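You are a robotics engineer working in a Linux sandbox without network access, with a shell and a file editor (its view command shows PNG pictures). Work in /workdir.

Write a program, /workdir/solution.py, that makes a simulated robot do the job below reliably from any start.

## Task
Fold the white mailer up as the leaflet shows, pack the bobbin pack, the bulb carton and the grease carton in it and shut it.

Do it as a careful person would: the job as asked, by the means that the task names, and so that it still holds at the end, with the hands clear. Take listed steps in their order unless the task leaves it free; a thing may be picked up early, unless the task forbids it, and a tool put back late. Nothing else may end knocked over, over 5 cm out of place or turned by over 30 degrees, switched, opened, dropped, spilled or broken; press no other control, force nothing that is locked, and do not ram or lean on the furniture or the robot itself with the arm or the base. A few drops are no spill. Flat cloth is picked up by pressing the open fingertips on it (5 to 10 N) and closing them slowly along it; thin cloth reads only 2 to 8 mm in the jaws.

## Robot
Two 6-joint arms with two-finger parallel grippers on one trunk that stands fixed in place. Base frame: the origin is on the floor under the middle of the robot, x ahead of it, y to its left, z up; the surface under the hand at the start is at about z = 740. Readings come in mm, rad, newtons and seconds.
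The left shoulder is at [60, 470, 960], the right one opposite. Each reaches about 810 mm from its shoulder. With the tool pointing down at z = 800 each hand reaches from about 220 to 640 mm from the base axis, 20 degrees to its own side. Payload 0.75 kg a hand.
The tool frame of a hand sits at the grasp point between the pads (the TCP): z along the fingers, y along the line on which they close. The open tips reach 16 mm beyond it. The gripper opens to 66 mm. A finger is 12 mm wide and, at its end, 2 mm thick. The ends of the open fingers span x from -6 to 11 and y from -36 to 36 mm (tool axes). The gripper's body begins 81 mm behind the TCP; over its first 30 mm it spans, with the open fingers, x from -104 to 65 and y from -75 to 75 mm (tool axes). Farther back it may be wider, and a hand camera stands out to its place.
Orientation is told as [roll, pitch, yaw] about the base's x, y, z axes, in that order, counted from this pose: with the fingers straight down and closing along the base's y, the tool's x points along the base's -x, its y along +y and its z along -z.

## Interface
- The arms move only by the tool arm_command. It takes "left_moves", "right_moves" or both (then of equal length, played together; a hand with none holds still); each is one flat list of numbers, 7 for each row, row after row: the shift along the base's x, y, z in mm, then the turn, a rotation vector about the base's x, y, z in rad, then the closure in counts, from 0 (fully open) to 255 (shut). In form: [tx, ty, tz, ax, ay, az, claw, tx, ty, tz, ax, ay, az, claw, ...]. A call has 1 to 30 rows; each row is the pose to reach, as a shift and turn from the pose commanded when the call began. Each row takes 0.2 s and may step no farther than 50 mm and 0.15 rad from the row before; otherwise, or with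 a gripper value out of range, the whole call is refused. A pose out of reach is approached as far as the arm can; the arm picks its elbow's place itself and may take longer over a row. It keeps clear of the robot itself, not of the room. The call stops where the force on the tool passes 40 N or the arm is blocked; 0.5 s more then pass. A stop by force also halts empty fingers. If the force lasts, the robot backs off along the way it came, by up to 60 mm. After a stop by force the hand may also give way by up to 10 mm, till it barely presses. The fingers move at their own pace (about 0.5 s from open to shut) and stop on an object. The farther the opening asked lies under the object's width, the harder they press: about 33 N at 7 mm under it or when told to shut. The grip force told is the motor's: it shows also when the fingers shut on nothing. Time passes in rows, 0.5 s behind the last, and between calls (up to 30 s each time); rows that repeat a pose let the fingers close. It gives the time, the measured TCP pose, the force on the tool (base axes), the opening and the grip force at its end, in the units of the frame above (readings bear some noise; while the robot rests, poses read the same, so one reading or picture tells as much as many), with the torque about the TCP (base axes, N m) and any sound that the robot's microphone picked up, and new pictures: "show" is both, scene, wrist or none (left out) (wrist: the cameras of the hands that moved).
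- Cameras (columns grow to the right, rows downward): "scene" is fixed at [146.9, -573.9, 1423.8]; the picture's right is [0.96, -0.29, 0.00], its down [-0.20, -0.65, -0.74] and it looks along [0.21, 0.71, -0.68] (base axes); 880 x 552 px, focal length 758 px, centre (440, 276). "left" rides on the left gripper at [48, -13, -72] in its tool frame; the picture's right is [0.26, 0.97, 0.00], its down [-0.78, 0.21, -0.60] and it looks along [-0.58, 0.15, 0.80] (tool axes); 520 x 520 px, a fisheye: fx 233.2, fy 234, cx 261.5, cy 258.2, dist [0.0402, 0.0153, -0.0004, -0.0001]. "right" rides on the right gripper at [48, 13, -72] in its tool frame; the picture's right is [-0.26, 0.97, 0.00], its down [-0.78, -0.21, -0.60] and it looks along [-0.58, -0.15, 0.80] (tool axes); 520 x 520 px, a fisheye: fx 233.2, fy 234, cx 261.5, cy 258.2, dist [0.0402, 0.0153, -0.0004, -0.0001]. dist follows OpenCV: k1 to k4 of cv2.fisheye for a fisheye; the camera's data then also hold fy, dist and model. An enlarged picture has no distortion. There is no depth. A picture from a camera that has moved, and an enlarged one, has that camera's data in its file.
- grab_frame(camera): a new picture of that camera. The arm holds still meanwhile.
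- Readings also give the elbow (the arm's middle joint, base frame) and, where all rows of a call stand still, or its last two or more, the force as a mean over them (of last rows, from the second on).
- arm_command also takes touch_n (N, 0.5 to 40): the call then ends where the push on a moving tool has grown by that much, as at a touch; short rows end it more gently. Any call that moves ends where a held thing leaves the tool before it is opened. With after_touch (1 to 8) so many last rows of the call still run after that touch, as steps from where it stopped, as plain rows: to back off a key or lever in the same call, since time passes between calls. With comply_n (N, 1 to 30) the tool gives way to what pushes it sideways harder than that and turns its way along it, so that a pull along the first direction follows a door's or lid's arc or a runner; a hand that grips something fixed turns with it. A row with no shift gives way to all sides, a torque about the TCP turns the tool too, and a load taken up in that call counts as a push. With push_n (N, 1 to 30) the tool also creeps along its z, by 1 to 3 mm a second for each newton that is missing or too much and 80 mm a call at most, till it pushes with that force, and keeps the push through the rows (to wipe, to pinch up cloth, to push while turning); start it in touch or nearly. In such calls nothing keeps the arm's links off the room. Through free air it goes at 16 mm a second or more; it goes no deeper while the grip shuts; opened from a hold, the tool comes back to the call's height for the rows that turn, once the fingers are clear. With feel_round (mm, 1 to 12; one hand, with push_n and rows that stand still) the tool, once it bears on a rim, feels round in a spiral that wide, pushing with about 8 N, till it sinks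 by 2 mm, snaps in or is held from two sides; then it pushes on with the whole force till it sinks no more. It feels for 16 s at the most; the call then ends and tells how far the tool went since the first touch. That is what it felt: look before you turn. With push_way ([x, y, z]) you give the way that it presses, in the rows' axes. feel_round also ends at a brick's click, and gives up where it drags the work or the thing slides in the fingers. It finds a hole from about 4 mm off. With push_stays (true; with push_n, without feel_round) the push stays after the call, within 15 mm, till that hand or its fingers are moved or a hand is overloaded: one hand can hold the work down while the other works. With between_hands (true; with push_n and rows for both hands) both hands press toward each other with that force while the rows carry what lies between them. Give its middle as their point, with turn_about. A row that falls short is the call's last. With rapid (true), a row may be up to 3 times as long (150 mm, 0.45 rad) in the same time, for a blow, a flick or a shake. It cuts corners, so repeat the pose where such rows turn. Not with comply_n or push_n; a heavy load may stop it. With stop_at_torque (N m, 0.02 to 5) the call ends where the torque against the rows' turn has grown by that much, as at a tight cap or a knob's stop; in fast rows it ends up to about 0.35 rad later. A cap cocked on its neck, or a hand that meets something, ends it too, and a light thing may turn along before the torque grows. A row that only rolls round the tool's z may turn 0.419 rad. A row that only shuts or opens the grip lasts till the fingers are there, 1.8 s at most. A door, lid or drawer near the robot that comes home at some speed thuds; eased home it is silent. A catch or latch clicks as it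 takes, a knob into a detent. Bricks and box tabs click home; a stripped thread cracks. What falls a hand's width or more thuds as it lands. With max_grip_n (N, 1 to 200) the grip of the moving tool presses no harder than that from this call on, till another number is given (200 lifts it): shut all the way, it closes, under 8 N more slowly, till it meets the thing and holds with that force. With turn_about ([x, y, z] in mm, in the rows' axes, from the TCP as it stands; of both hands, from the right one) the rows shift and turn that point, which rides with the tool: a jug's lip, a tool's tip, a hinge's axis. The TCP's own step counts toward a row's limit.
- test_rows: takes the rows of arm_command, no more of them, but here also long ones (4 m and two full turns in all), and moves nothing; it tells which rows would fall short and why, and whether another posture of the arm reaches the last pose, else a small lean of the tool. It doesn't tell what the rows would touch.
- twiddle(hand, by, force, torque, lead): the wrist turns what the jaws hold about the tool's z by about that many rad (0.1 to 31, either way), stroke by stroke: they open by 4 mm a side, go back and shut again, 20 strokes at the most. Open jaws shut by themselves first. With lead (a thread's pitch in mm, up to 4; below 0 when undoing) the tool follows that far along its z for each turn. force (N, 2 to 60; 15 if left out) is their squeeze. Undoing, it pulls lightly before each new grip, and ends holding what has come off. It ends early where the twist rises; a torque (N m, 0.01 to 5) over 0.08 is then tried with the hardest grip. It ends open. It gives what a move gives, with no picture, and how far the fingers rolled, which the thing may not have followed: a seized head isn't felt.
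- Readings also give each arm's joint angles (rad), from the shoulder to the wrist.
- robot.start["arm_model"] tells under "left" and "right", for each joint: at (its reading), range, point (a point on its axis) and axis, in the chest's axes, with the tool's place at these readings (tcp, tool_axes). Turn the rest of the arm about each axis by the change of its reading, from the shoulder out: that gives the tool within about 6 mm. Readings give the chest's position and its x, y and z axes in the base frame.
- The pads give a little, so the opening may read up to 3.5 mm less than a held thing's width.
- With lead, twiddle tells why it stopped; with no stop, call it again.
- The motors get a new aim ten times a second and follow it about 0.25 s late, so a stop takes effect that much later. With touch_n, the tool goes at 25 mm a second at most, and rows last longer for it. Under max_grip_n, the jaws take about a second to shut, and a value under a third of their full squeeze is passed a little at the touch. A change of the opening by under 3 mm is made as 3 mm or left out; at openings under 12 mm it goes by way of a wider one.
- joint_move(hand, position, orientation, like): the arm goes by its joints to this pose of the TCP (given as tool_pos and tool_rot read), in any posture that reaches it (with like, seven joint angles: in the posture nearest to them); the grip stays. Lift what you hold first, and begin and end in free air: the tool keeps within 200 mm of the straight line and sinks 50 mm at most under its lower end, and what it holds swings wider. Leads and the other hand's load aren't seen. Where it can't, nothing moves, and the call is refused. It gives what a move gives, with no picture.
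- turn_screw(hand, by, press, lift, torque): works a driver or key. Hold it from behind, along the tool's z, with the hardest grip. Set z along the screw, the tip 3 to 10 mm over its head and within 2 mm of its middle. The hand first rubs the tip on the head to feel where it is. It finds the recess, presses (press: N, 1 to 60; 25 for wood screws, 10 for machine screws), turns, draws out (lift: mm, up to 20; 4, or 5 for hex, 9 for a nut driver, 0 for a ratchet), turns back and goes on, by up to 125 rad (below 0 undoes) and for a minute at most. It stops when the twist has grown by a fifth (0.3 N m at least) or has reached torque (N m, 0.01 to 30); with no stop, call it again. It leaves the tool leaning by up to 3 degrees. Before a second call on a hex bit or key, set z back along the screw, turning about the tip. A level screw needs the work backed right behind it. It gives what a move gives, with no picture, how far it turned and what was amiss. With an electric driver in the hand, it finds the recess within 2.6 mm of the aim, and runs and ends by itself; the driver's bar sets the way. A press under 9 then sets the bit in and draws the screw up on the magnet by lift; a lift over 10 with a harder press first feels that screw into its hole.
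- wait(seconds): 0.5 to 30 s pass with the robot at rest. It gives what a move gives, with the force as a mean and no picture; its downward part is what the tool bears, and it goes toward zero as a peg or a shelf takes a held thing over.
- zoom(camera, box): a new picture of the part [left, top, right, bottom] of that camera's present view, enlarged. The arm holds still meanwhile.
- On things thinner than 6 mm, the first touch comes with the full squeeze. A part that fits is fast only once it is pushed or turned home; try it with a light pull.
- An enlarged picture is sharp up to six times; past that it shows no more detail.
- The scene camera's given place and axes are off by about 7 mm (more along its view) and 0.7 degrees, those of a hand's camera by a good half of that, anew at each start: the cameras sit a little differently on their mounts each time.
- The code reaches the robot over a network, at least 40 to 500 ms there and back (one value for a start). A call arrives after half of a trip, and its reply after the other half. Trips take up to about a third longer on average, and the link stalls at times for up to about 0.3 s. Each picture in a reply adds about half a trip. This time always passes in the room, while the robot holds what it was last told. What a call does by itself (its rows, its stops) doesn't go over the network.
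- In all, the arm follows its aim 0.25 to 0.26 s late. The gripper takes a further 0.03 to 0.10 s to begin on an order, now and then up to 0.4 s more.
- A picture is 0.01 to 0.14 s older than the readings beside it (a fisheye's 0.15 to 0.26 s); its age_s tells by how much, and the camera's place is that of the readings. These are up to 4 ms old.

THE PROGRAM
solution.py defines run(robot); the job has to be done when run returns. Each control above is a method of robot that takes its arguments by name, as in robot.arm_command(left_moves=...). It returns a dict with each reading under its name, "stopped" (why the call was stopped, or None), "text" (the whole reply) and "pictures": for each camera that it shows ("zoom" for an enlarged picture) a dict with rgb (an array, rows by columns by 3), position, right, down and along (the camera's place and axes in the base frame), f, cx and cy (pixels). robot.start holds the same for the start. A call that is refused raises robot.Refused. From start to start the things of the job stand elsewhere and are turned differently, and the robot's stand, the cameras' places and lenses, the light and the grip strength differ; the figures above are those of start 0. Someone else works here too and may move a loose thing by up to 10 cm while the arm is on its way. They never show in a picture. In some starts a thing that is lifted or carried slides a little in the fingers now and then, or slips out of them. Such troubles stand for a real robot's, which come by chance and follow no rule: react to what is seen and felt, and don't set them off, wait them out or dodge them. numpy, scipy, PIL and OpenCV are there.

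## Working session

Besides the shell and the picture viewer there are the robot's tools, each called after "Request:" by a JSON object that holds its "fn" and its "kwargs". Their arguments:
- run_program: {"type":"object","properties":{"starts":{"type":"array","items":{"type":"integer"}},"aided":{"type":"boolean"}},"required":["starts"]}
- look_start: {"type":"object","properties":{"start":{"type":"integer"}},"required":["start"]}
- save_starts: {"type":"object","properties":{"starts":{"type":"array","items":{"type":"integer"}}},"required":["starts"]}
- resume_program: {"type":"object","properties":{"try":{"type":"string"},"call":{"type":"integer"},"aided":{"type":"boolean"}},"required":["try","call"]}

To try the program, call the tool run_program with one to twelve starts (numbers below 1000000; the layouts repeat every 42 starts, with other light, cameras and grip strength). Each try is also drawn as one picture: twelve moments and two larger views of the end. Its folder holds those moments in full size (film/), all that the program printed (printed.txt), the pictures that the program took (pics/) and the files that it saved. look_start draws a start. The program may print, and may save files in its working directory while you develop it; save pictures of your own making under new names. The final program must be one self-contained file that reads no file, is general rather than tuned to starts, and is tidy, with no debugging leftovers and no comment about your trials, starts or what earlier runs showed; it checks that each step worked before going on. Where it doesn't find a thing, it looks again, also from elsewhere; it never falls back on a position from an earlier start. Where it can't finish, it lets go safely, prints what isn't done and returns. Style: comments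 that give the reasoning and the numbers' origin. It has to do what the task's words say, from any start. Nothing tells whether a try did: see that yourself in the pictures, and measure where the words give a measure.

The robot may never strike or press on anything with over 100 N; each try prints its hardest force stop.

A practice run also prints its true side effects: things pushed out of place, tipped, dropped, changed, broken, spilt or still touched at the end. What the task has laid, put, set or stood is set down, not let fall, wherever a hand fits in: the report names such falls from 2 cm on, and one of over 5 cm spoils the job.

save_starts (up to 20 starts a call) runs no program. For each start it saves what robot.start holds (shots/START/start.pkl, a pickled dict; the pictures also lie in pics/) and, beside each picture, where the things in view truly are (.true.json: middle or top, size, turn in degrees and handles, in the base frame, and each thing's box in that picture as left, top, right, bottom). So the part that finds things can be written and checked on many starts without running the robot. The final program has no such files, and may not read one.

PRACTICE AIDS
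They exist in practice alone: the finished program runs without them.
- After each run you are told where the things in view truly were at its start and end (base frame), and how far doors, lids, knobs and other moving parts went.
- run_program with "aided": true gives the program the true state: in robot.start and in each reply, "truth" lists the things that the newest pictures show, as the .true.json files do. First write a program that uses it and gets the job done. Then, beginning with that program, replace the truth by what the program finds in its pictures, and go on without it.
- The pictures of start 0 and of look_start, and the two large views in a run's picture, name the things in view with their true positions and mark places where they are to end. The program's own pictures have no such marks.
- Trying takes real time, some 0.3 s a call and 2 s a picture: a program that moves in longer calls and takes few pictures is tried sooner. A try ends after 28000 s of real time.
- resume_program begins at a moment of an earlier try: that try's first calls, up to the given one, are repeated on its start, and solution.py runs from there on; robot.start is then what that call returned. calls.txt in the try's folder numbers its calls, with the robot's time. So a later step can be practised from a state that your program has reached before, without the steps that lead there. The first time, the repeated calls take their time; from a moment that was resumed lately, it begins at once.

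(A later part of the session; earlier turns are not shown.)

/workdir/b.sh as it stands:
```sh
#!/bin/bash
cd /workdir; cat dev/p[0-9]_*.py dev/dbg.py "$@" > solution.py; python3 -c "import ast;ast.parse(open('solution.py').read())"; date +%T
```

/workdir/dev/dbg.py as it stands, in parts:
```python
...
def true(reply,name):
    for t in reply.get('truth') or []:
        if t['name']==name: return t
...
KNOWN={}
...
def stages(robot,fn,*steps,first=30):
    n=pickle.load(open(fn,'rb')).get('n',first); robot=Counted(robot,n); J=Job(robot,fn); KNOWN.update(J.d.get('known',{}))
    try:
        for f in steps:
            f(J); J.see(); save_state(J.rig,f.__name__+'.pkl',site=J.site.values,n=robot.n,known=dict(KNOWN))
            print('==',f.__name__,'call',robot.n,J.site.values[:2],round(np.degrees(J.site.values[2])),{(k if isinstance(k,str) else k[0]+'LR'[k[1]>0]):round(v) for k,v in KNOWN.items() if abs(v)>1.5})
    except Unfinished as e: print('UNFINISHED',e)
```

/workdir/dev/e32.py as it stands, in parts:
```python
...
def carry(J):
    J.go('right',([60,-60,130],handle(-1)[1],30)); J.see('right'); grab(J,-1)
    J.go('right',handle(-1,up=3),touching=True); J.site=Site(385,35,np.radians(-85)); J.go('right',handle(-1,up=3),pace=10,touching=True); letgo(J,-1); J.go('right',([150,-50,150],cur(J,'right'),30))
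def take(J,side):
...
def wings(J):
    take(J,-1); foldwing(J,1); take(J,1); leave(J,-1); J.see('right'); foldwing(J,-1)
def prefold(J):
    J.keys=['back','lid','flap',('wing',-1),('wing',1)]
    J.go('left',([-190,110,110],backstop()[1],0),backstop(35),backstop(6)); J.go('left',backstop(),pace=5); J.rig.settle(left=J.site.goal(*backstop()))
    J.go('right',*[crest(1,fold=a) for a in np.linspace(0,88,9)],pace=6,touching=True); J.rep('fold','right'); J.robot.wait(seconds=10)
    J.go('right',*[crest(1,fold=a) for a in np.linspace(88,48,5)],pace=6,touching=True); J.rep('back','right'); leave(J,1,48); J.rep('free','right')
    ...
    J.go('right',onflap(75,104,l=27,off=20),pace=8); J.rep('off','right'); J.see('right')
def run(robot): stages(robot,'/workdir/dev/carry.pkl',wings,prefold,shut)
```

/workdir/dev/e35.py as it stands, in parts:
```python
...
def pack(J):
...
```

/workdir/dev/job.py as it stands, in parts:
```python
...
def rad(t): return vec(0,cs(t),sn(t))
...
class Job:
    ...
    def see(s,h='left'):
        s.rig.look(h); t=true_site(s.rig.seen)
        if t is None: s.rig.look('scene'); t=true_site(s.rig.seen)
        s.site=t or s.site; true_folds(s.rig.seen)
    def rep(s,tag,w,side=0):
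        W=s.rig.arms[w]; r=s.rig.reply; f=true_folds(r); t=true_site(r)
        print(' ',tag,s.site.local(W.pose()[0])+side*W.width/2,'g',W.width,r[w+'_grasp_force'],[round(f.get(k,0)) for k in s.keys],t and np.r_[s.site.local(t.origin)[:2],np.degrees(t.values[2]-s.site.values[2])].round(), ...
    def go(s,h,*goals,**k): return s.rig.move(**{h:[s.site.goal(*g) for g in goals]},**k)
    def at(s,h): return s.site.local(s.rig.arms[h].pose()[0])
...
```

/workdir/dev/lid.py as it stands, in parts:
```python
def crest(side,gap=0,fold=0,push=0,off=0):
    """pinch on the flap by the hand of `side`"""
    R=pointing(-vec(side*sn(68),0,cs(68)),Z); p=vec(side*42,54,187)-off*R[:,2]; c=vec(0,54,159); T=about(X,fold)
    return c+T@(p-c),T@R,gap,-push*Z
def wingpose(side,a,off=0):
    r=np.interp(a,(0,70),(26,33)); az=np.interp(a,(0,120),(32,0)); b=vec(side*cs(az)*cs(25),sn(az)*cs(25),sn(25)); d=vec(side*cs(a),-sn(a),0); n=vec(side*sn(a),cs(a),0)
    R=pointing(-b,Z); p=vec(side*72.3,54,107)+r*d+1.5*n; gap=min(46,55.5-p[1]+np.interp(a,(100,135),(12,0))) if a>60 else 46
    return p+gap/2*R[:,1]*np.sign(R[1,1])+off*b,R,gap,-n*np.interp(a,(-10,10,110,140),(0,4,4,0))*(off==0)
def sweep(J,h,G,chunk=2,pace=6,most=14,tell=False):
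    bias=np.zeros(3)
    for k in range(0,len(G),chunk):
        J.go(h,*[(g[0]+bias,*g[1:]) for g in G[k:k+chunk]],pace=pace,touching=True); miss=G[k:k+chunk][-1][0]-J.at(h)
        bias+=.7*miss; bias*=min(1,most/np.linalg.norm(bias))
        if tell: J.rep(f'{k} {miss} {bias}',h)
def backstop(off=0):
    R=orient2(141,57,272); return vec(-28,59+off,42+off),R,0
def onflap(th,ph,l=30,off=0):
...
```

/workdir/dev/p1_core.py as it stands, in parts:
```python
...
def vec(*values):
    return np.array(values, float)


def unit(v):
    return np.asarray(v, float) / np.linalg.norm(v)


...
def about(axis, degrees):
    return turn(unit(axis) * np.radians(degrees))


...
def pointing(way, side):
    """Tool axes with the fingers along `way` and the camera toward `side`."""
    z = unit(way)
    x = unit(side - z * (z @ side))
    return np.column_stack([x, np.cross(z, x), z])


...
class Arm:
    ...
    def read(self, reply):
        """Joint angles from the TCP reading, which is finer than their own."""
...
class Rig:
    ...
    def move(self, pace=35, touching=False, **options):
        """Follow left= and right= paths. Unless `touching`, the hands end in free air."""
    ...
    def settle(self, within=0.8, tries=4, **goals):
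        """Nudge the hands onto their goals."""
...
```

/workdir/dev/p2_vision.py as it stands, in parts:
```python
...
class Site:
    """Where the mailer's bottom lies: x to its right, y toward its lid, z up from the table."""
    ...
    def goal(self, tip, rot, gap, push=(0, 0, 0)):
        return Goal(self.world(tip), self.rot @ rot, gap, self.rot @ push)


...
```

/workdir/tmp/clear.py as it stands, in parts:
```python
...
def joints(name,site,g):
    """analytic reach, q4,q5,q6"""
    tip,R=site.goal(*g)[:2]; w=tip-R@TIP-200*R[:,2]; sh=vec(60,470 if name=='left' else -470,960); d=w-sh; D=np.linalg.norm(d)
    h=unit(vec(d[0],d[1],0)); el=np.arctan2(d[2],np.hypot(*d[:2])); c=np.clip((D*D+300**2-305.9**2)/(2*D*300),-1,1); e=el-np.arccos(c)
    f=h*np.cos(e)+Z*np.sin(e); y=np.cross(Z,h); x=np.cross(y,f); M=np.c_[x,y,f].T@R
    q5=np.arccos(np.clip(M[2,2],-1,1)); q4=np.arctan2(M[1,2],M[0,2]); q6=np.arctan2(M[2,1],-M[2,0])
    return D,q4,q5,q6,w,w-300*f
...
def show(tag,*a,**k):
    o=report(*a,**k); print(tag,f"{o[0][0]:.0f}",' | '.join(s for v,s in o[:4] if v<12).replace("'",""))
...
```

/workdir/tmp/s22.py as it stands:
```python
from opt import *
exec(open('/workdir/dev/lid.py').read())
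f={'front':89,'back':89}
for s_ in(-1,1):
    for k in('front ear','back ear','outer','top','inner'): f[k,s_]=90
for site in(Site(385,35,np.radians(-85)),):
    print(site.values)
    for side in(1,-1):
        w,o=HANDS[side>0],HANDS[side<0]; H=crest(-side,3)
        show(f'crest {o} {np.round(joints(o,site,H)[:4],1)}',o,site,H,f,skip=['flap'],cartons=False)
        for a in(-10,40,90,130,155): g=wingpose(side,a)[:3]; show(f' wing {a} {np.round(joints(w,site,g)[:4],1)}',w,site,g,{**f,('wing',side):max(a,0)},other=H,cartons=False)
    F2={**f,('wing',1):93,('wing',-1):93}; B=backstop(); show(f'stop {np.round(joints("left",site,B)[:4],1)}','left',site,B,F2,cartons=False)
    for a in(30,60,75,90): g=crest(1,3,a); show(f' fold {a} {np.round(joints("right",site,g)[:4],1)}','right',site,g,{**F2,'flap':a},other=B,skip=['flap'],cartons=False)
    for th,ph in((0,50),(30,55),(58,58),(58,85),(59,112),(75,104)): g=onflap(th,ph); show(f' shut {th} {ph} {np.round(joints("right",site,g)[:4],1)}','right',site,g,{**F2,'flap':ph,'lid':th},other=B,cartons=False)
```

View /workdir/start0/pics/000_scene.png

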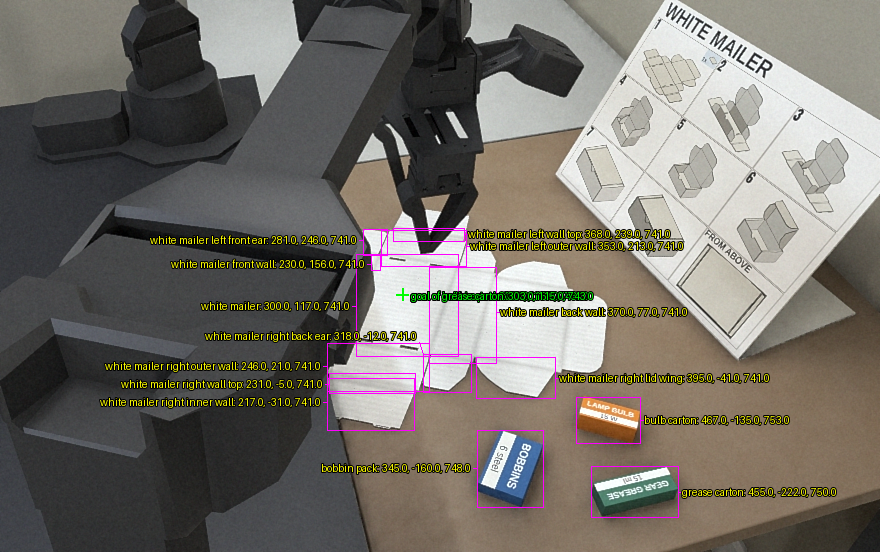

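```bash
cd /workdir && cat runs/075_start39/printed.txt | tail -20; cat runs/074_start39/printed.txt | tail -30; ls runs/074_start39 runs/074_start39/pics; cd tmp; python3 s22.py; cat dp.py | head -40
```

```text
  crest [-41.6  55.1 186.7] g 1.9 32.9 [] [0. 0. 0.] 
UNFINISHED the right arm cannot reach [ 651. -283.  983.]
  crest [-42.   54.7 186.3] g 1.9 32.9 [] [0. 0. 0.] 
  a [ 86.2  70.3 104.3] g 0.0 25.9 [90, 0, 0, 0] [0. 0. 0.] 
[-10.6  -6.    4.5] [ 3.2 -0.1  7. ]
  15 [100.   57.5 106.3] g 0.0 25.3 [90, 0, 0, 10] [-0. -1.  0.] 
[ 98.2  53.3 105. ] [12.5  5.7 -4.7] [ 2.2 -0.1  7.3] [ 5. -0. 10.  6.  1. -7.]
  45 [103.   48.9 107.6] g 0.0 25.7 [90, 0, 0, 19] [-1. -1. -1.] 
[ 95.   37.8 105. ] [11.6  3.4 -5.3] [2.3 0.4 7.7] [22.  2.  8.  3.  4. -2.]
  75 [ 91.3  36.6 105.6] g 0.0 25.8 [90, 0, 0, 50] [0. 0. 0.] 
[ 82.5  25.8 105. ] [10.5  2.4 -5.5] [ 2.5 -0.2  6.4] [23.  3.  3.  7.  7. -8.]
  110 [ 71.2  31.7 104.3] g 0.0 25.7 [90, 0, 0, 87] [0. 0. 0.] 
[ 64.5  23.8 105. ] [ 8.6  3.5 -5.5] [ 2.3 -0.3  7.1] [18. -2.  3.  4.  1.  2.]
  160 [ 45.4  38.3 103.5] g 0.0 25.9 [90, 0, 0, 139] [-1.  3.  2.] 
[ 45.2  37.8 105. ] [-8.  -7.8  5.4] [2.5 1.1 7.3] [ 1. -3.  5. 11.  3. -4.]
== test call 371 [383.  33.] -85 {'front': 89, 'back': 90, 'front earL': 90, 'back earL': 90, 'outerL': 90, 'topL': 88, 'innerL': 91, 'back earR': 90, 'outerR': 90, 'topR': 87, 'innerR': 93, 'wingL': 5, 'wingR': 140, 'front earR': 90}
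runs/074_start39:
calls.txt
film
film.png
pics
printed.txt
solution.py
test.pkl

runs/074_start39/pics:
409_left.json
409_left.png
418_right.json
418_right.png
420_right.json
420_right.png
422_right.json
422_right.png
424_right.json
424_right.png
426_right.json
426_right.png
428_right.json
428_right.png
429_zoom.json
429_zoom.png
430_left.json
430_left.png
[385.   35.   -1.5]
crest left [406.6  -1.6   0.9  -0.9] 22 
 wing -10 [595.2   1.1   1.6   1.3] -5 reach:595 | f-@21-(wing, 1):2
 wing 40 [537.3   1.2   1.3   1.1] 3 f-@15-(wing, 1):4
 wing 90 [486.9   1.4   1.1   1. ] 10 f-@15-(wing, 1):10 | f+@15-lid:13
 wing 130 [468.9   1.6   0.9   0.9] -1 f+@27-lid:2 | f+@24-(wing, 1):2
 wing 155 [477.4   1.5   0.9   1. ] -3 f+@36-lid:1 | f+@36-(wing, 1):1 | f+@54-flap:16
crest right [483.4   1.5   1.    1.1] 22 
 wing -10 [514.7  -1.1   1.4  -1. ] -0 f+@21-(wing, -1):2
 wing 40 [457.   -1.3   1.2  -0.9] 3 f+@15-(wing, -1):4
 wing 90 [408.1  -1.6   1.   -0.8] 10 f+@15-(wing, -1):10 | f-@15-lid:13
 wing 130 [391.9  -1.8   0.9  -0.7] -1 f-@27-lid:2 | f-@24-(wing, -1):2
 wing 155 [400.8  -1.8   0.9  -0.7] -3 f-@36-lid:1 | f-@36-(wing, -1):1 | f-@54-flap:16
stop [549.9  -1.    1.4   0.1] 3 f+@15-back:4 | f-@15-lid:4 | f-@54-(wing, -1):11 | f+@54-(outer, -1):13
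 fold 30 [436.3   1.8   0.8   0.3] 22 
 fold 60 [402.7   2.3   0.9  -0.6] 1 q4:2.28
 fold 75 [395.3   2.4   1.   -0.9] -8 q4:2.43 | f-@30-(wing, 1):8
 fold 90 [395.7   2.5   1.1  -1.3] -13 q4:2.52 | f-@27-(wing, 1):1
 shut 0 50 [537.4   0.8   0.9   0.3] -2 f-@27-flap:0 | other:62
 shut 30 55 [499.2   0.4   0.7   0.3] 5 f-@15-flap:6
 shut 58 58 [490.8  -0.2   0.6   0.4] 10 f-@15-flap:11
 shut 58 85 [516.1  -0.5   0.9   0.2] 11 f-@15-flap:12
 shut 59 112 [542.8  -0.7   1.1  -0. ] 7 f-@15-flap:8 | f-@27-lid:14
 shut 75 104 [539.5  -0.8   1.1   0. ] 1 rail-slab:15 | f-@15-flap:5 | f-@27-lid:10 | f+@15-front:9
from clear import *
import itertools
def orient(az,lean,roll): return hp(az,lean,-1)@about(Z,roll)
FP=hand(0)[0][:2*len(F)]
def touch(panel,folds,p,R,sign=-1,pts=FP):
    """slide the closed fingers along the panel's normal until they touch its back; p is a point of the flat blank"""
    Rp,t=panel_frame(panel,folds); q=(pts@R.T)@Rp+vec(p[0],p[1],0); o=np.array(PANELS[panel][3])
    m=poly_dist(q[:,:2],o)==0
    if m.sum()<8: return None
    k=np.flatnonzero(m)[(-sign*q[m,2]).argmax()]; off=-q[k,2]+(3 if sign>0 else 0)
    return Rp@vec(p[0],p[1],off)+t,q[k,:2],off
def jm(h,sites,g):
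    out=99
    for site in sites:
        D,q4,q5,q6,w,e=joints(h,site,g); out=min(out,(585-D)/2,min(q5-.35,2.05-q5)*60,(2.85-abs(q6))*60,(2.6-abs(q4))*60)
    return out
def dp(layers,cap=8,wrot=.02,wq=1.5):
    """layers: lists of (margin,R,q,info)"""
    cost=[np.array([np.exp(-min(c[0],cap)/4) for c in L]) for L in layers]; acc=cost[0]; back=[]
    for A,B,c in zip(layers,layers[1:],cost[1:]):
        qa=np.array([a[2] for a in A]); qb=np.array([b[2] for b in B]); d=((qa[:,None]-qb[None])**2).sum(2)
        T=acc[:,None]+wq*d*.3; back.append(T.argmin(0)); acc=T.min(0)+c
    k=acc.argmin(); ks=[k]
    for b in back[::-1]: k=b[k]; ks.append(k)
    return [L[k] for L,k in zip(layers,ks[::-1])]
```

```bash
cd /workdir && python3 - <<'E'
import re
s=open('dev/lid.py').read()
s=s.replace("R[:,1]*np.sign(R[1,1])+off*b,R","R[:,1]*np.sign(R[1,1])+off*vec(side,0,.3),R").replace("(0,120),(32,0)","(0,120),(28,0)")
open('dev/lid.py','w').write(s)
s=open('dev/e32.py').read()
s=s.replace("Site(385,35,np.radians(-85))","Site(378,15,np.radians(-90))").replace("'/workdir/dev/carry.pkl',wings","'/workdir/dev/pack.pkl',carry,wings")
open('dev/e32.py','w').write(s)
E
./b.sh dev/job.py dev/steps.py dev/lid.py dev/e32.py
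```

```text
03:52:07
```

Request:
{"fn": "resume_program", "kwargs": {"try": "068_start39", "call": 334, "aided": true}}

```text
start 39: the program ran to its end; ended at 872 s after 51 calls; force stops 0; side effects: parcel flap is still touched; picture: runs/076_start39/film.png
truly, at the start (base frame, mm): white mailer middle [320.0, 115.0, 741.0], turned -90.0 degrees; bobbin pack middle [511.0, -94.0, 748.0], turned -104.0 degrees; white mailer inside top [324.0, 115.0, 743.0], turned -90.0 degrees; bulb carton middle [423.0, -125.0, 753.0], turned 169.0 degrees; grease carton middle [324.0, -195.0, 750.0], turned -52.0 degrees; white mailer left back ear middle [399.0, 219.0, 741.0], turned to 0.0 degrees (shut 90.0, open 0.0); white mailer back wall middle [400.0, 115.0, 741.0], turned to -0.0 degrees (shut 90.0, open 0.0); white mailer left outer wall middle [319.0, 225.0, 741.0], turned to -0.0 degrees (shut 90.0, open 0.0); white mailer left lid wing middle [480.0, 207.0, 741.0], turned to 0.0 degrees (shut 90.0, open 0.0); white mailer left wall top middle [319.0, 255.0, 741.0], turned to 0.0 degrees (shut 90.0, open 0.0); white mailer lid middle [479.0, 115.0, 741.0], turned to -0.0 degrees (shut 90.0, open 0.0); white mailer left inner wall middle [319.0, 284.0, 741.0], turned to 0.0 degrees (shut 90.0, open 0.0); white mailer left front ear middle [240.0, 218.0, 741.0], turned to -0.0 degrees (shut 90.0, open 0.0); white mailer front wall middle [239.0, 115.0, 741.0], turned to -0.0 degrees (shut 90.0, open 0.0); white mailer right back ear middle [399.0, 12.0, 741.0], turned to 0.0 degrees (shut 90.0, open 0.0); white mailer right lid wing middle [480.0, 24.0, 741.0], turned to 0.0 degrees (shut 90.0, open 0.0)
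truly, at the end (base frame, mm): white mailer middle [375.0, 15.0, 742.0], turned -91.0 degrees; bobbin pack middle [381.0, 13.0, 752.0], turned -90.0 degrees; white mailer inside top [379.0, 15.0, 743.0], turned -91.0 degrees; bulb carton middle [384.0, -34.0, 756.0], turned 87.0 degrees; grease carton middle [377.0, 60.0, 753.0], turned 90.0 degrees; white mailer tuck flap middle [433.0, 14.0, 922.0], turned to 2.8 degrees (shut 90.0, open 0.0); white mailer right lid wing middle [411.0, -59.0, 849.0], turned to 86.6 degrees (shut 90.0, open 0.0); white mailer lid middle [432.0, 14.0, 847.0], turned to -1.8 degrees (shut 90.0, open 0.0); white mailer left lid wing middle [414.0, 86.0, 849.0], turned to 91.4 degrees (shut 90.0, open 0.0); white mailer right wall top middle [374.0, -65.0, 795.0], turned to 86.5 degrees (shut 90.0, open 0.0); white mailer left wall top middle [377.0, 96.0, 795.0], turned to 87.8 degrees (shut 90.0, open 0.0); white mailer left outer wall middle [377.0, 99.0, 768.0], turned to 89.5 degrees (shut 90.0, open 0.0); white mailer left inner wall middle [377.0, 92.0, 769.0], turned to 91.4 degrees (shut 90.0, open 0.0); white mailer right inner wall middle [374.0, -61.0, 769.0], turned to 92.7 degrees (shut 90.0, open 0.0); white mailer back wall middle [429.0, 14.0, 768.0], turned to 89.8 degrees (shut 90.0, open 0.0); white mailer front wall middle [321.0, 16.0, 768.0], turned to 89.6 degrees (shut 90.0, open 0.0)
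truly, parts that move: white mailer left back ear turns from 90 (shut) to 0 (open) degrees: 0 at the start, 0 to 0 on the way, 0 at the end; white mailer back wall turns from 90 (shut) to 0 (open) degrees: -0 at the start, -0 to 89.9 on the way, 89.8 at the end; white mailer left outer wall turns from 90 (shut) to 0 (open) degrees: -0 at the start, -0 to 89.5 on the way, 89.5 at the end; white mailer left lid wing turns from 90 (shut) to 0 (open) degrees: 0 at the start, 0 to 155 on the way, 91.4 at the end; white mailer left wall top turns from 90 (shut) to 0 (open) degrees: 0 at the start, 0 to 87.9 on the way, 87.8 at the end; white mailer lid turns from 90 (shut) to 0 (open) degrees: -0 at the start, -2.1 to 0.6 on the way, -1.8 at the end; white mailer left inner wall turns from 90 (shut) to 0 (open) degrees: 0 at the start, 0 to 91.4 on the way, 91.4 at the end; white mailer left front ear turns from 90 (shut) to 0 (open) degrees: -0 at the start, -0 to 89.5 on the way, 89.5 at the end
  pinch [ 32.3 -56.4  39.9] g 2.6 32.8 [] [ 0. -4.  0.] 
== carry call 350 [376.  12.] -91 {'front': 89, 'back': 89, 'front earL': 90, 'back earL': 90, 'outerL': 90, 'topL': 88, 'innerL': 91, 'back earR': 90, 'outerR': 90, 'topR': 87, 'innerR': 93, 'wingL': 5, 'front earR': 90}
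  crest [-43.2  54.7 186.5] g 1.9 33.1 [] [-2. -0.  0.] 
  0 [-0.9 -0.1 -1.1] [-0.6 -0.1 -0.8] [ 88.5  75.8 108.1] g 45.1 0.2 [90, 0, 0, 4] [ 0. -1. -1.] 
  3 [-1.8 -1.1 -1. ] [-1.9 -0.8 -1.5] [ 91.7  63.1 108. ] g 45.1 0.0 [90, -1, 0, 12] [-2. -6. -4.] 
  6 [-3.1 -3.9 -1. ] [-4.1 -3.6 -2.2] [ 87.4  50.4 108. ] g 41.0 0.1 [90, -1, 0, 39] [-3. -6. -4.] 
  9 [2.2 1.3 2.2] [-2.5 -2.7 -0.6] [ 68.2  42.6 104.8] g 46.7 0.3 [90, -2, 2, 88] [-3. -5. -3.] 
  12 [0.4 0.6 0.8] [-2.3 -2.3 -0.1] [ 55.9  42.  106.2] g 34.9 0.1 [90, -2, 2, 114] [-2. -3. -1.] 
  15 [-4.  -1.9  1.8] [-5.  -3.6  1.2] [ 47.8  48.2 105.2] g 18.9 0.0 [90, -2, 3, 142] [-3. -2. -1.] 
  held [ 47.8  48.2 105.2] g 18.9 0.0 [90, -2, 3, 142] [-3. -2. -1.] 
  free [179.   45.9 136.3] g 46.4 0.0 [90, -2, 3, 87] [-3. -2.  0.] 
  crest [ 44.5  56.7 187.4] g 1.9 33.1 [90, -2, 2, 87] [-1. -1. -1.] 
  0 [ 0.7  1.4 -1. ] [ 0.5  1.  -0.7] [-88.3  74.3 108. ] g 44.8 0.1 [90, -1, 2, 15] [0. 0. 0.] 
  3 [ 0.9  1.  -0.1] [ 1.1  1.7 -0.8] [-90.8  61.  107.1] g 44.8 0.0 [90, -1, 2, 41] [0. 0. 0.] 
  6 [-0.5  0.2 -0. ] [ 0.8  1.8 -0.8] [-83.8  46.3 107. ] g 40.6 0.1 [90, -1, 2, 69] [0. 0. 0.] 
  9 [-0.5 -1.2  0. ] [ 0.5  1.  -0.8] [-69.9  45.  107. ] g 44.8 0.0 [90, -1, 2, 97] [0. 0. 0.] 
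  12 [-0.9 -0.8  1.1] [-0.2  0.4  0. ] [-55.4  43.4 105.9] g 35.2 0.2 [90, -1, 2, 125] [-0.  1.  0.] 
  15 [ 3.  -4.   0.8] [ 1.9 -2.4  0.5] [-46.8  50.3 106.2] g 16.3 1.6 [90, -2, 3, 155] [1. 0. 0.] 
  held [-46.8  50.3 106.2] g 16.3 1.6 [90, -2, 3, 155] [1. 0. 0.] 
  free [-177.3   44.8  137.3] g 45.8 0.1 [90, -2, 3, 91] [1. 0. 0.] 
== wings call 385 [375.  15.] -91 {'front': 90, 'back': 90, 'front earL': 90, 'back earL': 90, 'outerL': 90, 'topL': 88, 'innerL': 91, 'back earR': 90, 'outerR': 90, 'topR': 86, 'innerR': 93, 'lid': -2, 'flap': 3, 'wingL': 91, 'wingR': 87, 'front earR': 90}
UNFINISHED the left arm's joints do not allow the pose at [469.  41. 817.]
```

```bash
cd /workdir && cp runs/076_start39/*.pkl dev/ && python3 - <<'E'
s=open('dev/lid.py').read()
s=s.replace("return vec(-28,59+off,42+off),R,0","return vec(-28-off,59+off*.4,42+off*.3),R,0")
open('dev/lid.py','w').write(s)
s=open('dev/e32.py').read()
s=s.replace("'/workdir/dev/pack.pkl',carry,wings,","'/workdir/dev/wings.pkl',").replace("([-190,110,110],backstop()[1],0),backstop(35),backstop(6)","([-190,90,110],backstop()[1],0),backstop(70),backstop(15)")
open('dev/e32.py','w').write(s)
E
./b.sh dev/job.py dev/steps.py dev/lid.py dev/e32.py
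```

```text
03:55:26
```

Request:
{"fn": "resume_program", "kwargs": {"try": "076_start39", "call": 385, "aided": true}}

```text
start 39: the program ran to its end; ended at 941 s after 28 calls; force stops 0; side effects: none; picture: runs/077_start39/film.png
truly, at the start (base frame, mm): white mailer middle [320.0, 115.0, 741.0], turned -90.0 degrees; bobbin pack middle [511.0, -94.0, 748.0], turned -104.0 degrees; white mailer inside top [324.0, 115.0, 743.0], turned -90.0 degrees; bulb carton middle [423.0, -125.0, 753.0], turned 169.0 degrees; grease carton middle [324.0, -195.0, 750.0], turned -52.0 degrees; white mailer left back ear middle [399.0, 219.0, 741.0], turned to 0.0 degrees (shut 90.0, open 0.0); white mailer back wall middle [400.0, 115.0, 741.0], turned to -0.0 degrees (shut 90.0, open 0.0); white mailer left outer wall middle [319.0, 225.0, 741.0], turned to -0.0 degrees (shut 90.0, open 0.0); white mailer left lid wing middle [480.0, 207.0, 741.0], turned to 0.0 degrees (shut 90.0, open 0.0); white mailer left wall top middle [319.0, 255.0, 741.0], turned to 0.0 degrees (shut 90.0, open 0.0); white mailer lid middle [479.0, 115.0, 741.0], turned to -0.0 degrees (shut 90.0, open 0.0); white mailer left inner wall middle [319.0, 284.0, 741.0], turned to 0.0 degrees (shut 90.0, open 0.0); white mailer left front ear middle [240.0, 218.0, 741.0], turned to -0.0 degrees (shut 90.0, open 0.0); white mailer front wall middle [239.0, 115.0, 741.0], turned to -0.0 degrees (shut 90.0, open 0.0); white mailer right back ear middle [399.0, 12.0, 741.0], turned to 0.0 degrees (shut 90.0, open 0.0); white mailer right lid wing middle [480.0, 24.0, 741.0], turned to 0.0 degrees (shut 90.0, open 0.0)
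truly, at the end (base frame, mm): white mailer middle [350.0, 20.0, 741.0], turned -90.0 degrees; bobbin pack middle [355.0, 17.0, 751.0], turned -89.0 degrees; bulb carton middle [359.0, -29.0, 756.0], turned 88.0 degrees; grease carton middle [351.0, 65.0, 753.0], turned 90.0 degrees; white mailer front wall middle [296.0, 20.0, 768.0], turned to 89.7 degrees (shut 90.0, open 0.0); white mailer back wall middle [403.0, 20.0, 768.0], turned to 91.1 degrees (shut 90.0, open 0.0); white mailer left back ear middle [380.0, 100.0, 766.0], turned to 89.5 degrees (shut 90.0, open 0.0); white mailer lid middle [381.0, 20.0, 842.0], turned to 23.8 degrees (shut 90.0, open 0.0); white mailer left wall top middle [350.0, 100.0, 795.0], turned to 87.8 degrees (shut 90.0, open 0.0); white mailer left inner wall middle [350.0, 96.0, 769.0], turned to 91.4 degrees (shut 90.0, open 0.0); white mailer tuck flap middle [336.0, 20.0, 892.0], turned to 57.5 degrees (shut 90.0, open 0.0); white mailer left lid wing middle [363.0, 91.0, 835.0], turned to 91.3 degrees (shut 90.0, open 0.0); white mailer left outer wall middle [350.0, 103.0, 768.0], turned to 89.5 degrees (shut 90.0, open 0.0); white mailer right front ear middle [319.0, -60.0, 767.0], turned to 89.5 degrees (shut 90.0, open 0.0); white mailer right wall top middle [349.0, -60.0, 795.0], turned to 86.4 degrees (shut 90.0, open 0.0); white mailer right inner wall middle [349.0, -56.0, 769.0], turned to 92.8 degrees (shut 90.0, open 0.0)
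truly, parts that move: white mailer left back ear turns from 90 (shut) to 0 (open) degrees: 0 at the start, 0 to 89.5 on the way, 89.5 at the end; white mailer back wall turns from 90 (shut) to 0 (open) degrees: -0 at the start, -0 to 91.5 on the way, 91.1 at the end; white mailer left outer wall turns from 90 (shut) to 0 (open) degrees: -0 at the start, -0 to 89.5 on the way, 89.5 at the end; white mailer left lid wing turns from 90 (shut) to 0 (open) degrees: 0 at the start, 0 to 155 on the way, 91.3 at the end; white mailer left wall top turns from 90 (shut) to 0 (open) degrees: 0 at the start, 0 to 87.9 on the way, 87.8 at the end; white mailer lid turns from 90 (shut) to 0 (open) degrees: -0 at the start, -3.2 to 48.5 on the way, 23.8 at the end; white mailer left inner wall turns from 90 (shut) to 0 (open) degrees: 0 at the start, 0 to 91.4 on the way, 91.4 at the end; white mailer left front ear turns from 90 (shut) to 0 (open) degrees: -0 at the start, -0 to 89.5 on the way, 89.5 at the end
  fold [ 38.7  21.5 161.7] g 1.9 32.6 [90, 0, 87, 91, 87] [-6. -7.  1.] 
  back [ 40.4  30.8 178.3] g 1.9 32.9 [90, -2, 50, 91, 87] [-4. -8.  1.] 
  free [142.3   2.1 205.4] g 35.8 0.0 [90, -1, 50, 91, 86] [-4. -8.  1.] 
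== prefold call 398 [367.  19.] -90 {'front': 90, 'back': 90, 'front earL': 90, 'back earL': 90, 'outerL': 90, 'topL': 88, 'innerL': 91, 'back earR': 90, 'outerR': 90, 'topR': 86, 'innerR': 93, 'flap': 50, 'wingL': 91, 'wingR': 86, 'front earR': 90}
  0 [ 0.9 -1.5 -1.3] [ 0.7 -1.  -0.9] [-15.9  36.6 179.9] g 0.0 25.4 [90, 90, 1, 50, 91, 86] [-0. -1.  0.] 
  3 [-0.1 -1.1 -2.9] [ 0.6 -1.8 -3. ] [-14.9   3.9 170.8] g 0.0 25.6 [90, 91, 9, 50, 91, 86] [-0. -1.  0.] 
  6 [ 0.5 -2.3 -1.5] [ 0.9 -3.4 -4. ] [-15.5 -22.7 151.2] g 0.0 26.4 [90, 92, 22, 50, 91, 86] [ 1. -1.  0.] 
  9 [ 1.3  0.9 -1.2] [ 1.8 -2.8 -4.8] [-16.3 -47.7 126.4] g 0.0 26.0 [90, 92, 36, 50, 91, 86] [ 1. -1.  0.] 
  12 [1.1 3.4 0.5] [ 2.6 -0.4 -4.5] [-16.1 -62.4 101.2] g 0.0 26.2 [90, 91, 48, 50, 91, 88] [ 1. -1.  0.] 
  15 [2.  5.9 1.3] [ 4.   3.7 -3.5] [-17.  -60.1  92.4] g 0.0 25.9 [90, 91, 48, 50, 91, 88] [ 1. -0.  0.] 
  18 [1.  2.1 1.2] [ 4.7  5.2 -2.7] [-16.  -49.   86.5] g 0.0 25.4 [90, 91, 48, 50, 91, 87] [ 1. -0.  0.] 
  21 [0.7 1.9 0.3] [ 5.2  6.5 -2.5] [-15.7 -43.7  83.4] g 0.0 24.8 [90, 91, 46, 50, 91, 87] [ 1. -0.  0.] 
  24 [-3.4 -5.3  2. ] [ 2.8  2.8 -1.1] [-11.6 -41.5  64.8] g 0.0 25.3 [90, 91, 24, 50, 91, 87] [ 1. -0.  0.] 
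  27 [-3.1 -3.1  1.7] [0.6 0.6 0.1] [-11.9 -47.3  52.9] g 0.0 25.6 [90, 91, 24, 50, 91, 87] [ 1. -0.  0.] 
  off [-14.4 -67.2  56. ] g 0.0 26.1 [90, 91, 24, 50, 91, 87] [ -1. -17.   0.] 
== shut call 413 [350.  20.] -90 {'front': 90, 'back': 91, 'front earL': 90, 'back earL': 90, 'outerL': 90, 'topL': 88, 'innerL': 91, 'back earR': 90, 'outerR': 90, 'topR': 86, 'innerR': 93, 'lid': 24, 'flap': 58, 'wingL': 91, 'wingR': 87, 'front earR': 90}
```

View /workdir/runs/077_start39/film.png

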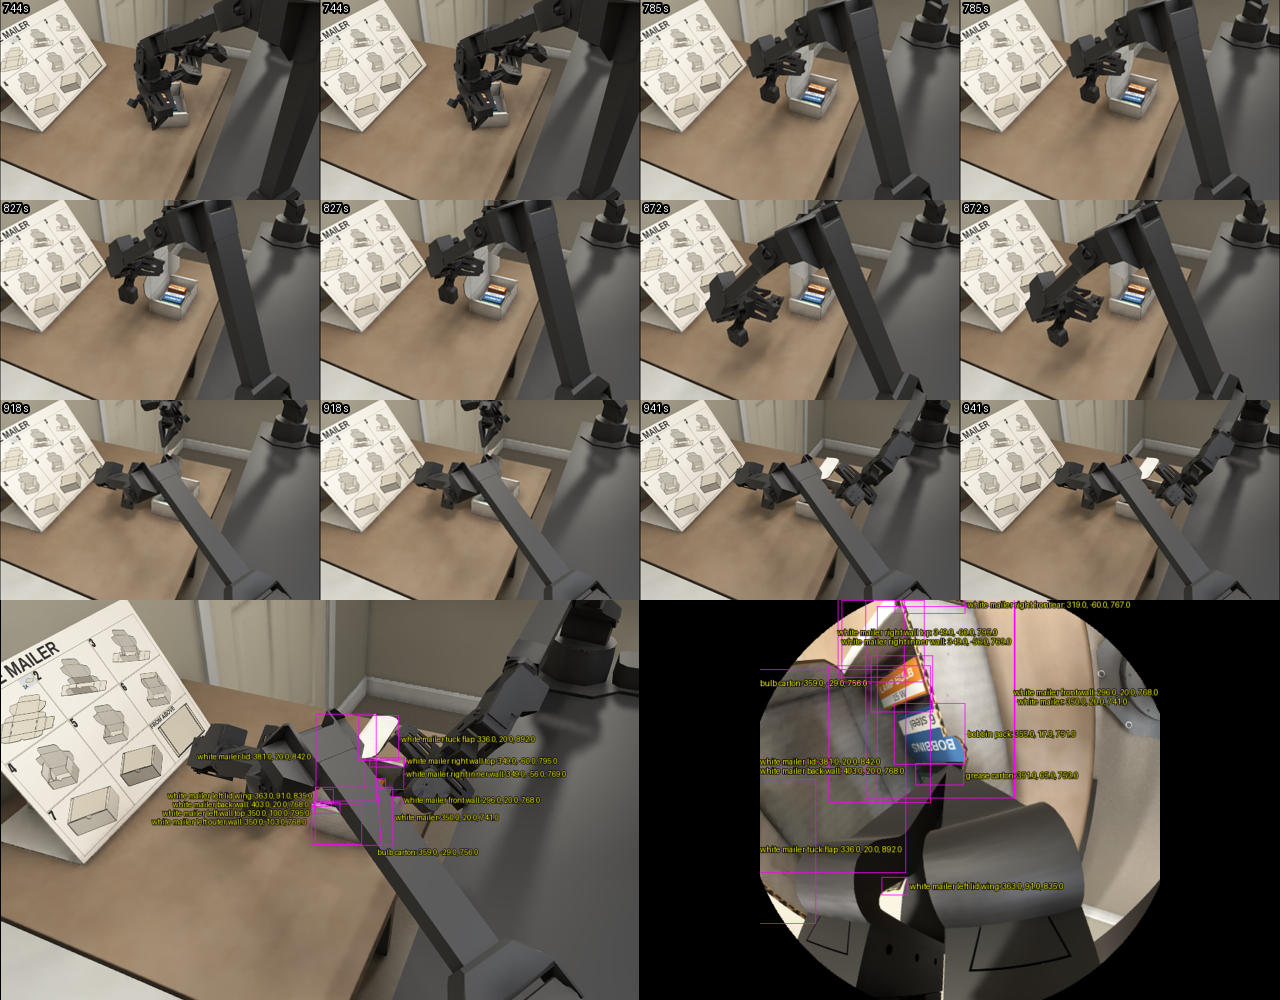

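```bash
cd /workdir && cat >> dev/lid.py <<'E'
def crest2(side,th,ph,gap=0,push=0,off=0):
    p,R,g,_=crest(side,gap,ph,0,off); c=vec(0,54,54.5); T=about(X,th)
    return c+T@(p-c),T@R,g,-push*Z
def straddle(th,ph,l=27,a=18,up=0,cam=-1,aside=0,push=(0,0,0),lift=0):
    c=vec(-12,54,54.5)+104.5*rad(90+th); f=90+th+ph
    A=c-a*rad(90+th)+(1.5+lift)*rad(th); B=c+l*rad(f)+1.5*rad(f-90); d=unit(A-B); n=np.cross(X,d)
    R=pointing(-n-np.tan(np.radians(aside))*X,cam*X)
    return (A+B)/2+up*n,R,np.linalg.norm(A-B),vec(*push)
E
cat > dev/e36.py <<'E'
exec(open('/workdir/dev/e32.py').read())
def tilt(J):
    t=true(J.rig.reply,'white mailer'); return t and t['tilt']
def prefold(J):
    J.keys=['back','lid','flap',('wing',-1),('wing',1)]
    J.go('left',([-190,90,110],backstop()[1],0))
    J.go('right',*[crest2(1,0,a,push=5) for a in np.linspace(0,84,9)],pace=6,touching=True); J.rep('fold','right'); print(tilt(J)); J.robot.wait(seconds=8)
    sweep(J,'right',[crest2(1,56*t,84-30*t,push=3) for t in np.linspace(0,1,9)],chunk=3,tell=True); print(tilt(J)); J.robot.wait(seconds=12)
    J.go('right',*[crest2(1,56-24*t,54-6*t) for t in np.linspace(0,1,5)],pace=6,touching=True); J.rep('back','right')
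    J.go('right',*[crest2(1,32,48,30)]*2,crest2(1,32,48,30,off=60),crest2(1,32,48,30,off=110),pace=12); J.rep('free','right')
def shut(J):
    J.keys=['front','back','lid','flap',('wing',-1),('wing',1)]; ph=KNOWN['flap']; th=KNOWN['lid']
    J.go('left',backstop(70),backstop(15)); J.go('left',backstop(),pace=5); J.rig.settle(left=J.site.goal(*backstop()))
    g=straddle(58,ph+3,aside=10); T=lambda t,up=0:(g[0]+straddle(t,ph,a=0)[0]-straddle(58,ph,a=0)[0]+up*Z,g[1],g[2])
    J.go('right',([130,-20,200],g[1],g[2]),T(th,50),T(th,12)); J.see('right')
    sweep(J,'right',[T(t) for t in np.linspace(th,58,6)],chunk=3,tell=True)
    P=[(58,ph+3),(58,75),(58,95),(58,112),(65,111),(73,105)]
    sweep(J,'right',[straddle(*(vec(*a)+t*(vec(*b)-a)),aside=10,l=25,push=np.interp(b[1],(50,110),(0,4))*rad(b[0]+b[1]+180)) for a,b in zip(P,P[1:]) for t in(.33,.67,1)],chunk=3,pace=5,tell=True)
    J.see('right')
def run(robot): stages(robot,'/workdir/dev/wings.pkl',prefold,shut)
E
./b.sh dev/job.py dev/steps.py dev/lid.py dev/e36.py; sed -i "1d" dev/e36.py;  ./b.sh dev/job.py dev/steps.py dev/lid.py dev/e32.py dev/e36.py
cat > tmp/s25.py <<'E'
from opt import *
exec(open('/workdir/dev/lid.py').read())
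f={'front':89,'back':89,('wing',1):90,('wing',-1):90}
for s_ in(-1,1):
    for k in('front ear','back ear','outer','top','inner'): f[k,s_]=90
site=Site(375,15,np.radians(-90)); B=backstop()
for th,ph in((0,84),(28,69),(56,54),(32,48)): g=crest2(1,th,ph,3)[:3]; show(f' fold {th} {ph} {np.round(joints("right",site,g)[:4],1)}','right',site,g,{**f,'flap':ph,'lid':th},skip=['flap'],cartons=False)
for cam in(-1,1):
  for th,ph in((58,53),(58,75),(58,112),(73,105)): g=straddle(th,ph,cam=cam,aside=10)[:3]; show(f' shut {th} {ph} {g[2]:.0f} {np.round(joints("right",site,g)[:4],1)}','right',site,g,{**f,'flap':ph,'lid':th},other=B,cartons=False)
E
cd tmp; python3 s25.py
```

```text
04:03:10
04:03:10
 fold 0 84 [360.6   2.6   1.1  -1.2] -20 q4:2.64 | f-@30-(wing, 1):4
 fold 28 69 [334.2   2.8   1.3  -1.6] -29 q4:2.79 | f-@33-(wing, 1):11
 fold 56 54 [335.    2.9   1.6  -1.9] -34 q4:2.86 | rail-table:7 | motor-slab:11
 fold 32 48 [324.6   2.8   1.2  -1.3] -29 q4:2.78
 shut 58 53 42 [542.    0.1   1.1   2.6] 9 f+@15-lid:10 | f-@15-flap:11
 shut 58 75 38 [517.4  -0.2   0.9   2.7] 6 q6:2.74 | f+@15-lid:8 | f-@15-flap:12
 shut 58 112 29 [483.1  -0.9   0.8  -2.9] -5 q6:-2.94 | f+@15-lid:3 | f+@18-flap:6
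 shut 73 105 31 [472.   -1.2   0.8  -2.6] -2 rail-slab:12 | f+@15-lid:5 | f+@18-flap:7 | f-@15-front:12
 shut 58 53 42 [546.    0.1   1.1  -0.6] 9 f-@15-lid:10 | f+@15-flap:12
 shut 58 75 38 [521.4  -0.2   0.9  -0.4] 7 f-@15-lid:8 | f+@15-flap:12
 shut 58 112 29 [487.3  -0.9   0.8   0.2] 3 f-@15-lid:4 | f-@18-flap:6
 shut 73 105 31 [476.2  -1.2   0.8   0.5] -4 rail-slab:10 | f-@15-lid:5 | f-@15-flap:7 | f+@15-front:12
```

Request:
{"fn": "resume_program", "kwargs": {"try": "076_start39", "call": 385, "aided": true}}

```text
start 39: the program ran to its end; ended at 954 s after 25 calls; force stops 0; side effects: parcel back is still touched; parcel flap is still touched; picture: runs/078_start39/film.png
truly, at the start (base frame, mm): white mailer middle [320.0, 115.0, 741.0], turned -90.0 degrees; bobbin pack middle [511.0, -94.0, 748.0], turned -104.0 degrees; white mailer inside top [324.0, 115.0, 743.0], turned -90.0 degrees; bulb carton middle [423.0, -125.0, 753.0], turned 169.0 degrees; grease carton middle [324.0, -195.0, 750.0], turned -52.0 degrees; white mailer left back ear middle [399.0, 219.0, 741.0], turned to 0.0 degrees (shut 90.0, open 0.0); white mailer back wall middle [400.0, 115.0, 741.0], turned to -0.0 degrees (shut 90.0, open 0.0); white mailer left outer wall middle [319.0, 225.0, 741.0], turned to -0.0 degrees (shut 90.0, open 0.0); white mailer left lid wing middle [480.0, 207.0, 741.0], turned to 0.0 degrees (shut 90.0, open 0.0); white mailer left wall top middle [319.0, 255.0, 741.0], turned to 0.0 degrees (shut 90.0, open 0.0); white mailer lid middle [479.0, 115.0, 741.0], turned to -0.0 degrees (shut 90.0, open 0.0); white mailer left inner wall middle [319.0, 284.0, 741.0], turned to 0.0 degrees (shut 90.0, open 0.0);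 white mailer left front ear middle [240.0, 218.0, 741.0], turned to -0.0 degrees (shut 90.0, open 0.0); white mailer front wall middle [239.0, 115.0, 741.0], turned to -0.0 degrees (shut 90.0, open 0.0); white mailer right back ear middle [399.0, 12.0, 741.0], turned to 0.0 degrees (shut 90.0, open 0.0); white mailer right lid wing middle [480.0, 24.0, 741.0], turned to 0.0 degrees (shut 90.0, open 0.0)
truly, at the end (base frame, mm): white mailer middle [385.0, 20.0, 741.0], turned -86.0 degrees; bobbin pack middle [388.0, 18.0, 751.0], turned -85.0 degrees; white mailer tuck flap middle [328.0, 17.0, 827.0], turned to 70.3 degrees (shut 90.0, open 0.0); white mailer back wall middle [438.0, 23.0, 768.0], turned to 91.3 degrees (shut 90.0, open 0.0); white mailer lid middle [391.0, 21.0, 819.0], turned to 61.2 degrees (shut 90.0, open 0.0); white mailer front wall middle [331.0, 17.0, 768.0], turned to 89.7 degrees (shut 90.0, open 0.0); white mailer left lid wing middle [377.0, 91.0, 802.0], turned to 91.3 degrees (shut 90.0, open 0.0); white mailer left wall top middle [380.0, 100.0, 795.0], turned to 87.8 degrees (shut 90.0, open 0.0); white mailer left outer wall middle [380.0, 104.0, 768.0], turned to 89.5 degrees (shut 90.0, open 0.0); white mailer right outer wall middle [390.0, -63.0, 768.0], turned to 89.5 degrees (shut 90.0, open 0.0); mailer leaflet middle [805.0, 119.0, 873.0], turned -86.0 degrees
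truly, parts that move: white mailer left back ear turns from 90 (shut) to 0 (open) degrees: 0 at the start, 0 to 0 on the way, 0 at the end; white mailer back wall turns from 90 (shut) to 0 (open) degrees: -0 at the start, -0 to 91.5 on the way, 91.3 at the end; white mailer left outer wall turns from 90 (shut) to 0 (open) degrees: -0 at the start, -0 to 89.5 on the way, 89.5 at the end; white mailer left lid wing turns from 90 (shut) to 0 (open) degrees: 0 at the start, 0 to 91.4 on the way, 91.3 at the end; white mailer left wall top turns from 90 (shut) to 0 (open) degrees: 0 at the start, 0 to 87.8 on the way, 87.8 at the end; white mailer lid turns from 90 (shut) to 0 (open) degrees: -0 at the start, -1.8 to 61.9 on the way, 61.2 at the end; white mailer left inner wall turns from 90 (shut) to 0 (open) degrees: 0 at the start, 0 to 91.4 on the way, 91.4 at the end; white mailer left front ear turns from 90 (shut) to 0 (open) degrees: -0 at the start, -0 to -0 on the way, -0 at the end
  fold [ 40.6  23.1 162.5] g 1.9 33.2 [90, 7, 77, 91, 87] [-4.  8.  1.] 
0
  0 [-0.6 -2.8  0.1] [-0.4 -1.9  0.1] [ 42.6   3.5 155.5] g 1.9 33.2 [92, 15, 73, 91, 87] [-2.  8.  0.] 
  3 [-0.9 -0.   0.9] [-1.1 -2.   0.7] [ 42.9 -33.4 134.2] g 1.9 32.9 [92, 36, 61, 91, 87] [-2.  7.  0.] 
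  6 [-0.4 -2.4 -0.3] [-1.4 -3.6  0.5] [ 42.4 -56.6 103.7] g 1.9 32.9 [92, 55, 52, 91, 88] [-3.  5.  0.] 
1
  back [ 41.7 -29.3 148.6] g 1.9 33.4 [91, 31, 47, 91, 87] [-3.  1.  0.] 
  free [143.5 -70.3 155.7] g 29.8 0.1 [91, 31, 44, 91, 87] [-3.  1.  0.] 
== prefold call 396 [376.  18.] -91 {'front': 90, 'back': 91, 'front earL': 90, 'back earL': 90, 'outerL': 90, 'topL': 88, 'innerL': 91, 'back earR': 90, 'outerR': 90, 'topR': 86, 'innerR': 93, 'lid': 31, 'flap': 44, 'wingL': 91, 'wingR': 87, 'front earR': 90}
  0 [-0.3 -0.3  2.7] [-0.2 -0.2  1.9] [-11.7 -20.6 126.3] g 41.9 0.1 [90, 91, 45, 46, 91, 87] [-0.  1.  1.] 
  3 [-0.2 -2.3 -0.4] [-0.4 -1.8  1.6] [-11.8 -37.5 103.4] g 41.9 0.0 [90, 91, 57, 46, 91, 88] [-0.  1.  1.] 
  0 [0.4 3.  2.7] [0.3 2.1 1.9] [-12.4 -39.2  95.1] g 36.2 0.6 [90, 91, 62, 55, 91, 88] [-1.  5.  0.] 
  3 [-0.4 -1.   0.7] [-0.   1.4  2.4] [-11.6 -31.9  94.2] g 31.0 1.8 [90, 91, 61, 70, 91, 88] [-3. 11.  5.] 
UNFINISHED the right arm's joints do not allow the pose at [344.  30. 837.]
```

```bash
cd /workdir && cp runs/078_start39/prefold.pkl dev/ && python3 - <<'E'
s=open('dev/e36.py').read()
a=s.index('def shut')
s=s[:a]+'''def sweep2(J,P,chunk=3,pace=5,most=14):
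    bias={h:np.zeros(3) for h in P}
    for k in range(0,len(P['right']),chunk):
        J.rig.move(**{h:[J.site.goal(g[0]+bias[h],*g[1:]) for g in G[k:k+chunk]] for h,G in P.items()},pace=pace,touching=True)
        for h,G in P.items():
            bias[h]+=.7*(G[k:k+chunk][-1][0]-J.at(h)); bias[h]*=min(1,most/np.linalg.norm(bias[h]))
        J.rep(f"{k} {J.at('left')} {bias['left']} {bias['right']}",'right')
def shut(J):
    J.keys=['front','back','lid','flap',('wing',-1),('wing',1)]; ph=KNOWN['flap']; th=KNOWN['lid']
    b=backstop(); bs=lambda y,F=0:(vec(-12,y,42),b[1],0,-F*Y)
    J.go('left',backstop(70),bs(72)); J.rig.settle(left=J.site.goal(*bs(72))); J.go('left',bs(54),pace=3,touching=True); J.rep('stop','left'); J.see('left'); J.rep('stop','left'); y=J.at('left')[1]
    g=straddle(58,ph+3,aside=10,cam=1); T=lambda t,up=0:(g[0]+straddle(t,ph,a=0)[0]-straddle(58,ph,a=0)[0]+up*Z,g[1],g[2])
    J.go('right',([130,-20,200],g[1],g[2]),T(th,50),T(th,12)); J.see('right')
    sweep(J,'right',[T(t) for t in np.linspace(th,58,6)],chunk=3,tell=True)
    P=[(58,ph+3),(57,75),(57,95),(57,112),(58,113),(65,111),(73,105)]; P=[vec(*a)+t*(vec(*b)-a) for a,b in zip(P,P[1:]) for t in(.33,.67,1)]; F=lambda p:np.interp(p[1],(50,110),(0,5))
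    sweep2(J,dict(right=[straddle(*p,aside=10,l=25,cam=1,push=F(p)*rad(p[0]+p[1]+180)) for p in P],left=[bs(y,F(p)) for p in P]))
    J.see('right')
def run(robot): stages(robot,'/workdir/dev/prefold.pkl',shut)
'''
open('dev/e36.py','w').write(s)
E
./b.sh dev/job.py dev/steps.py dev/lid.py dev/e32.py dev/e36.py
```

```text
04:05:49
```

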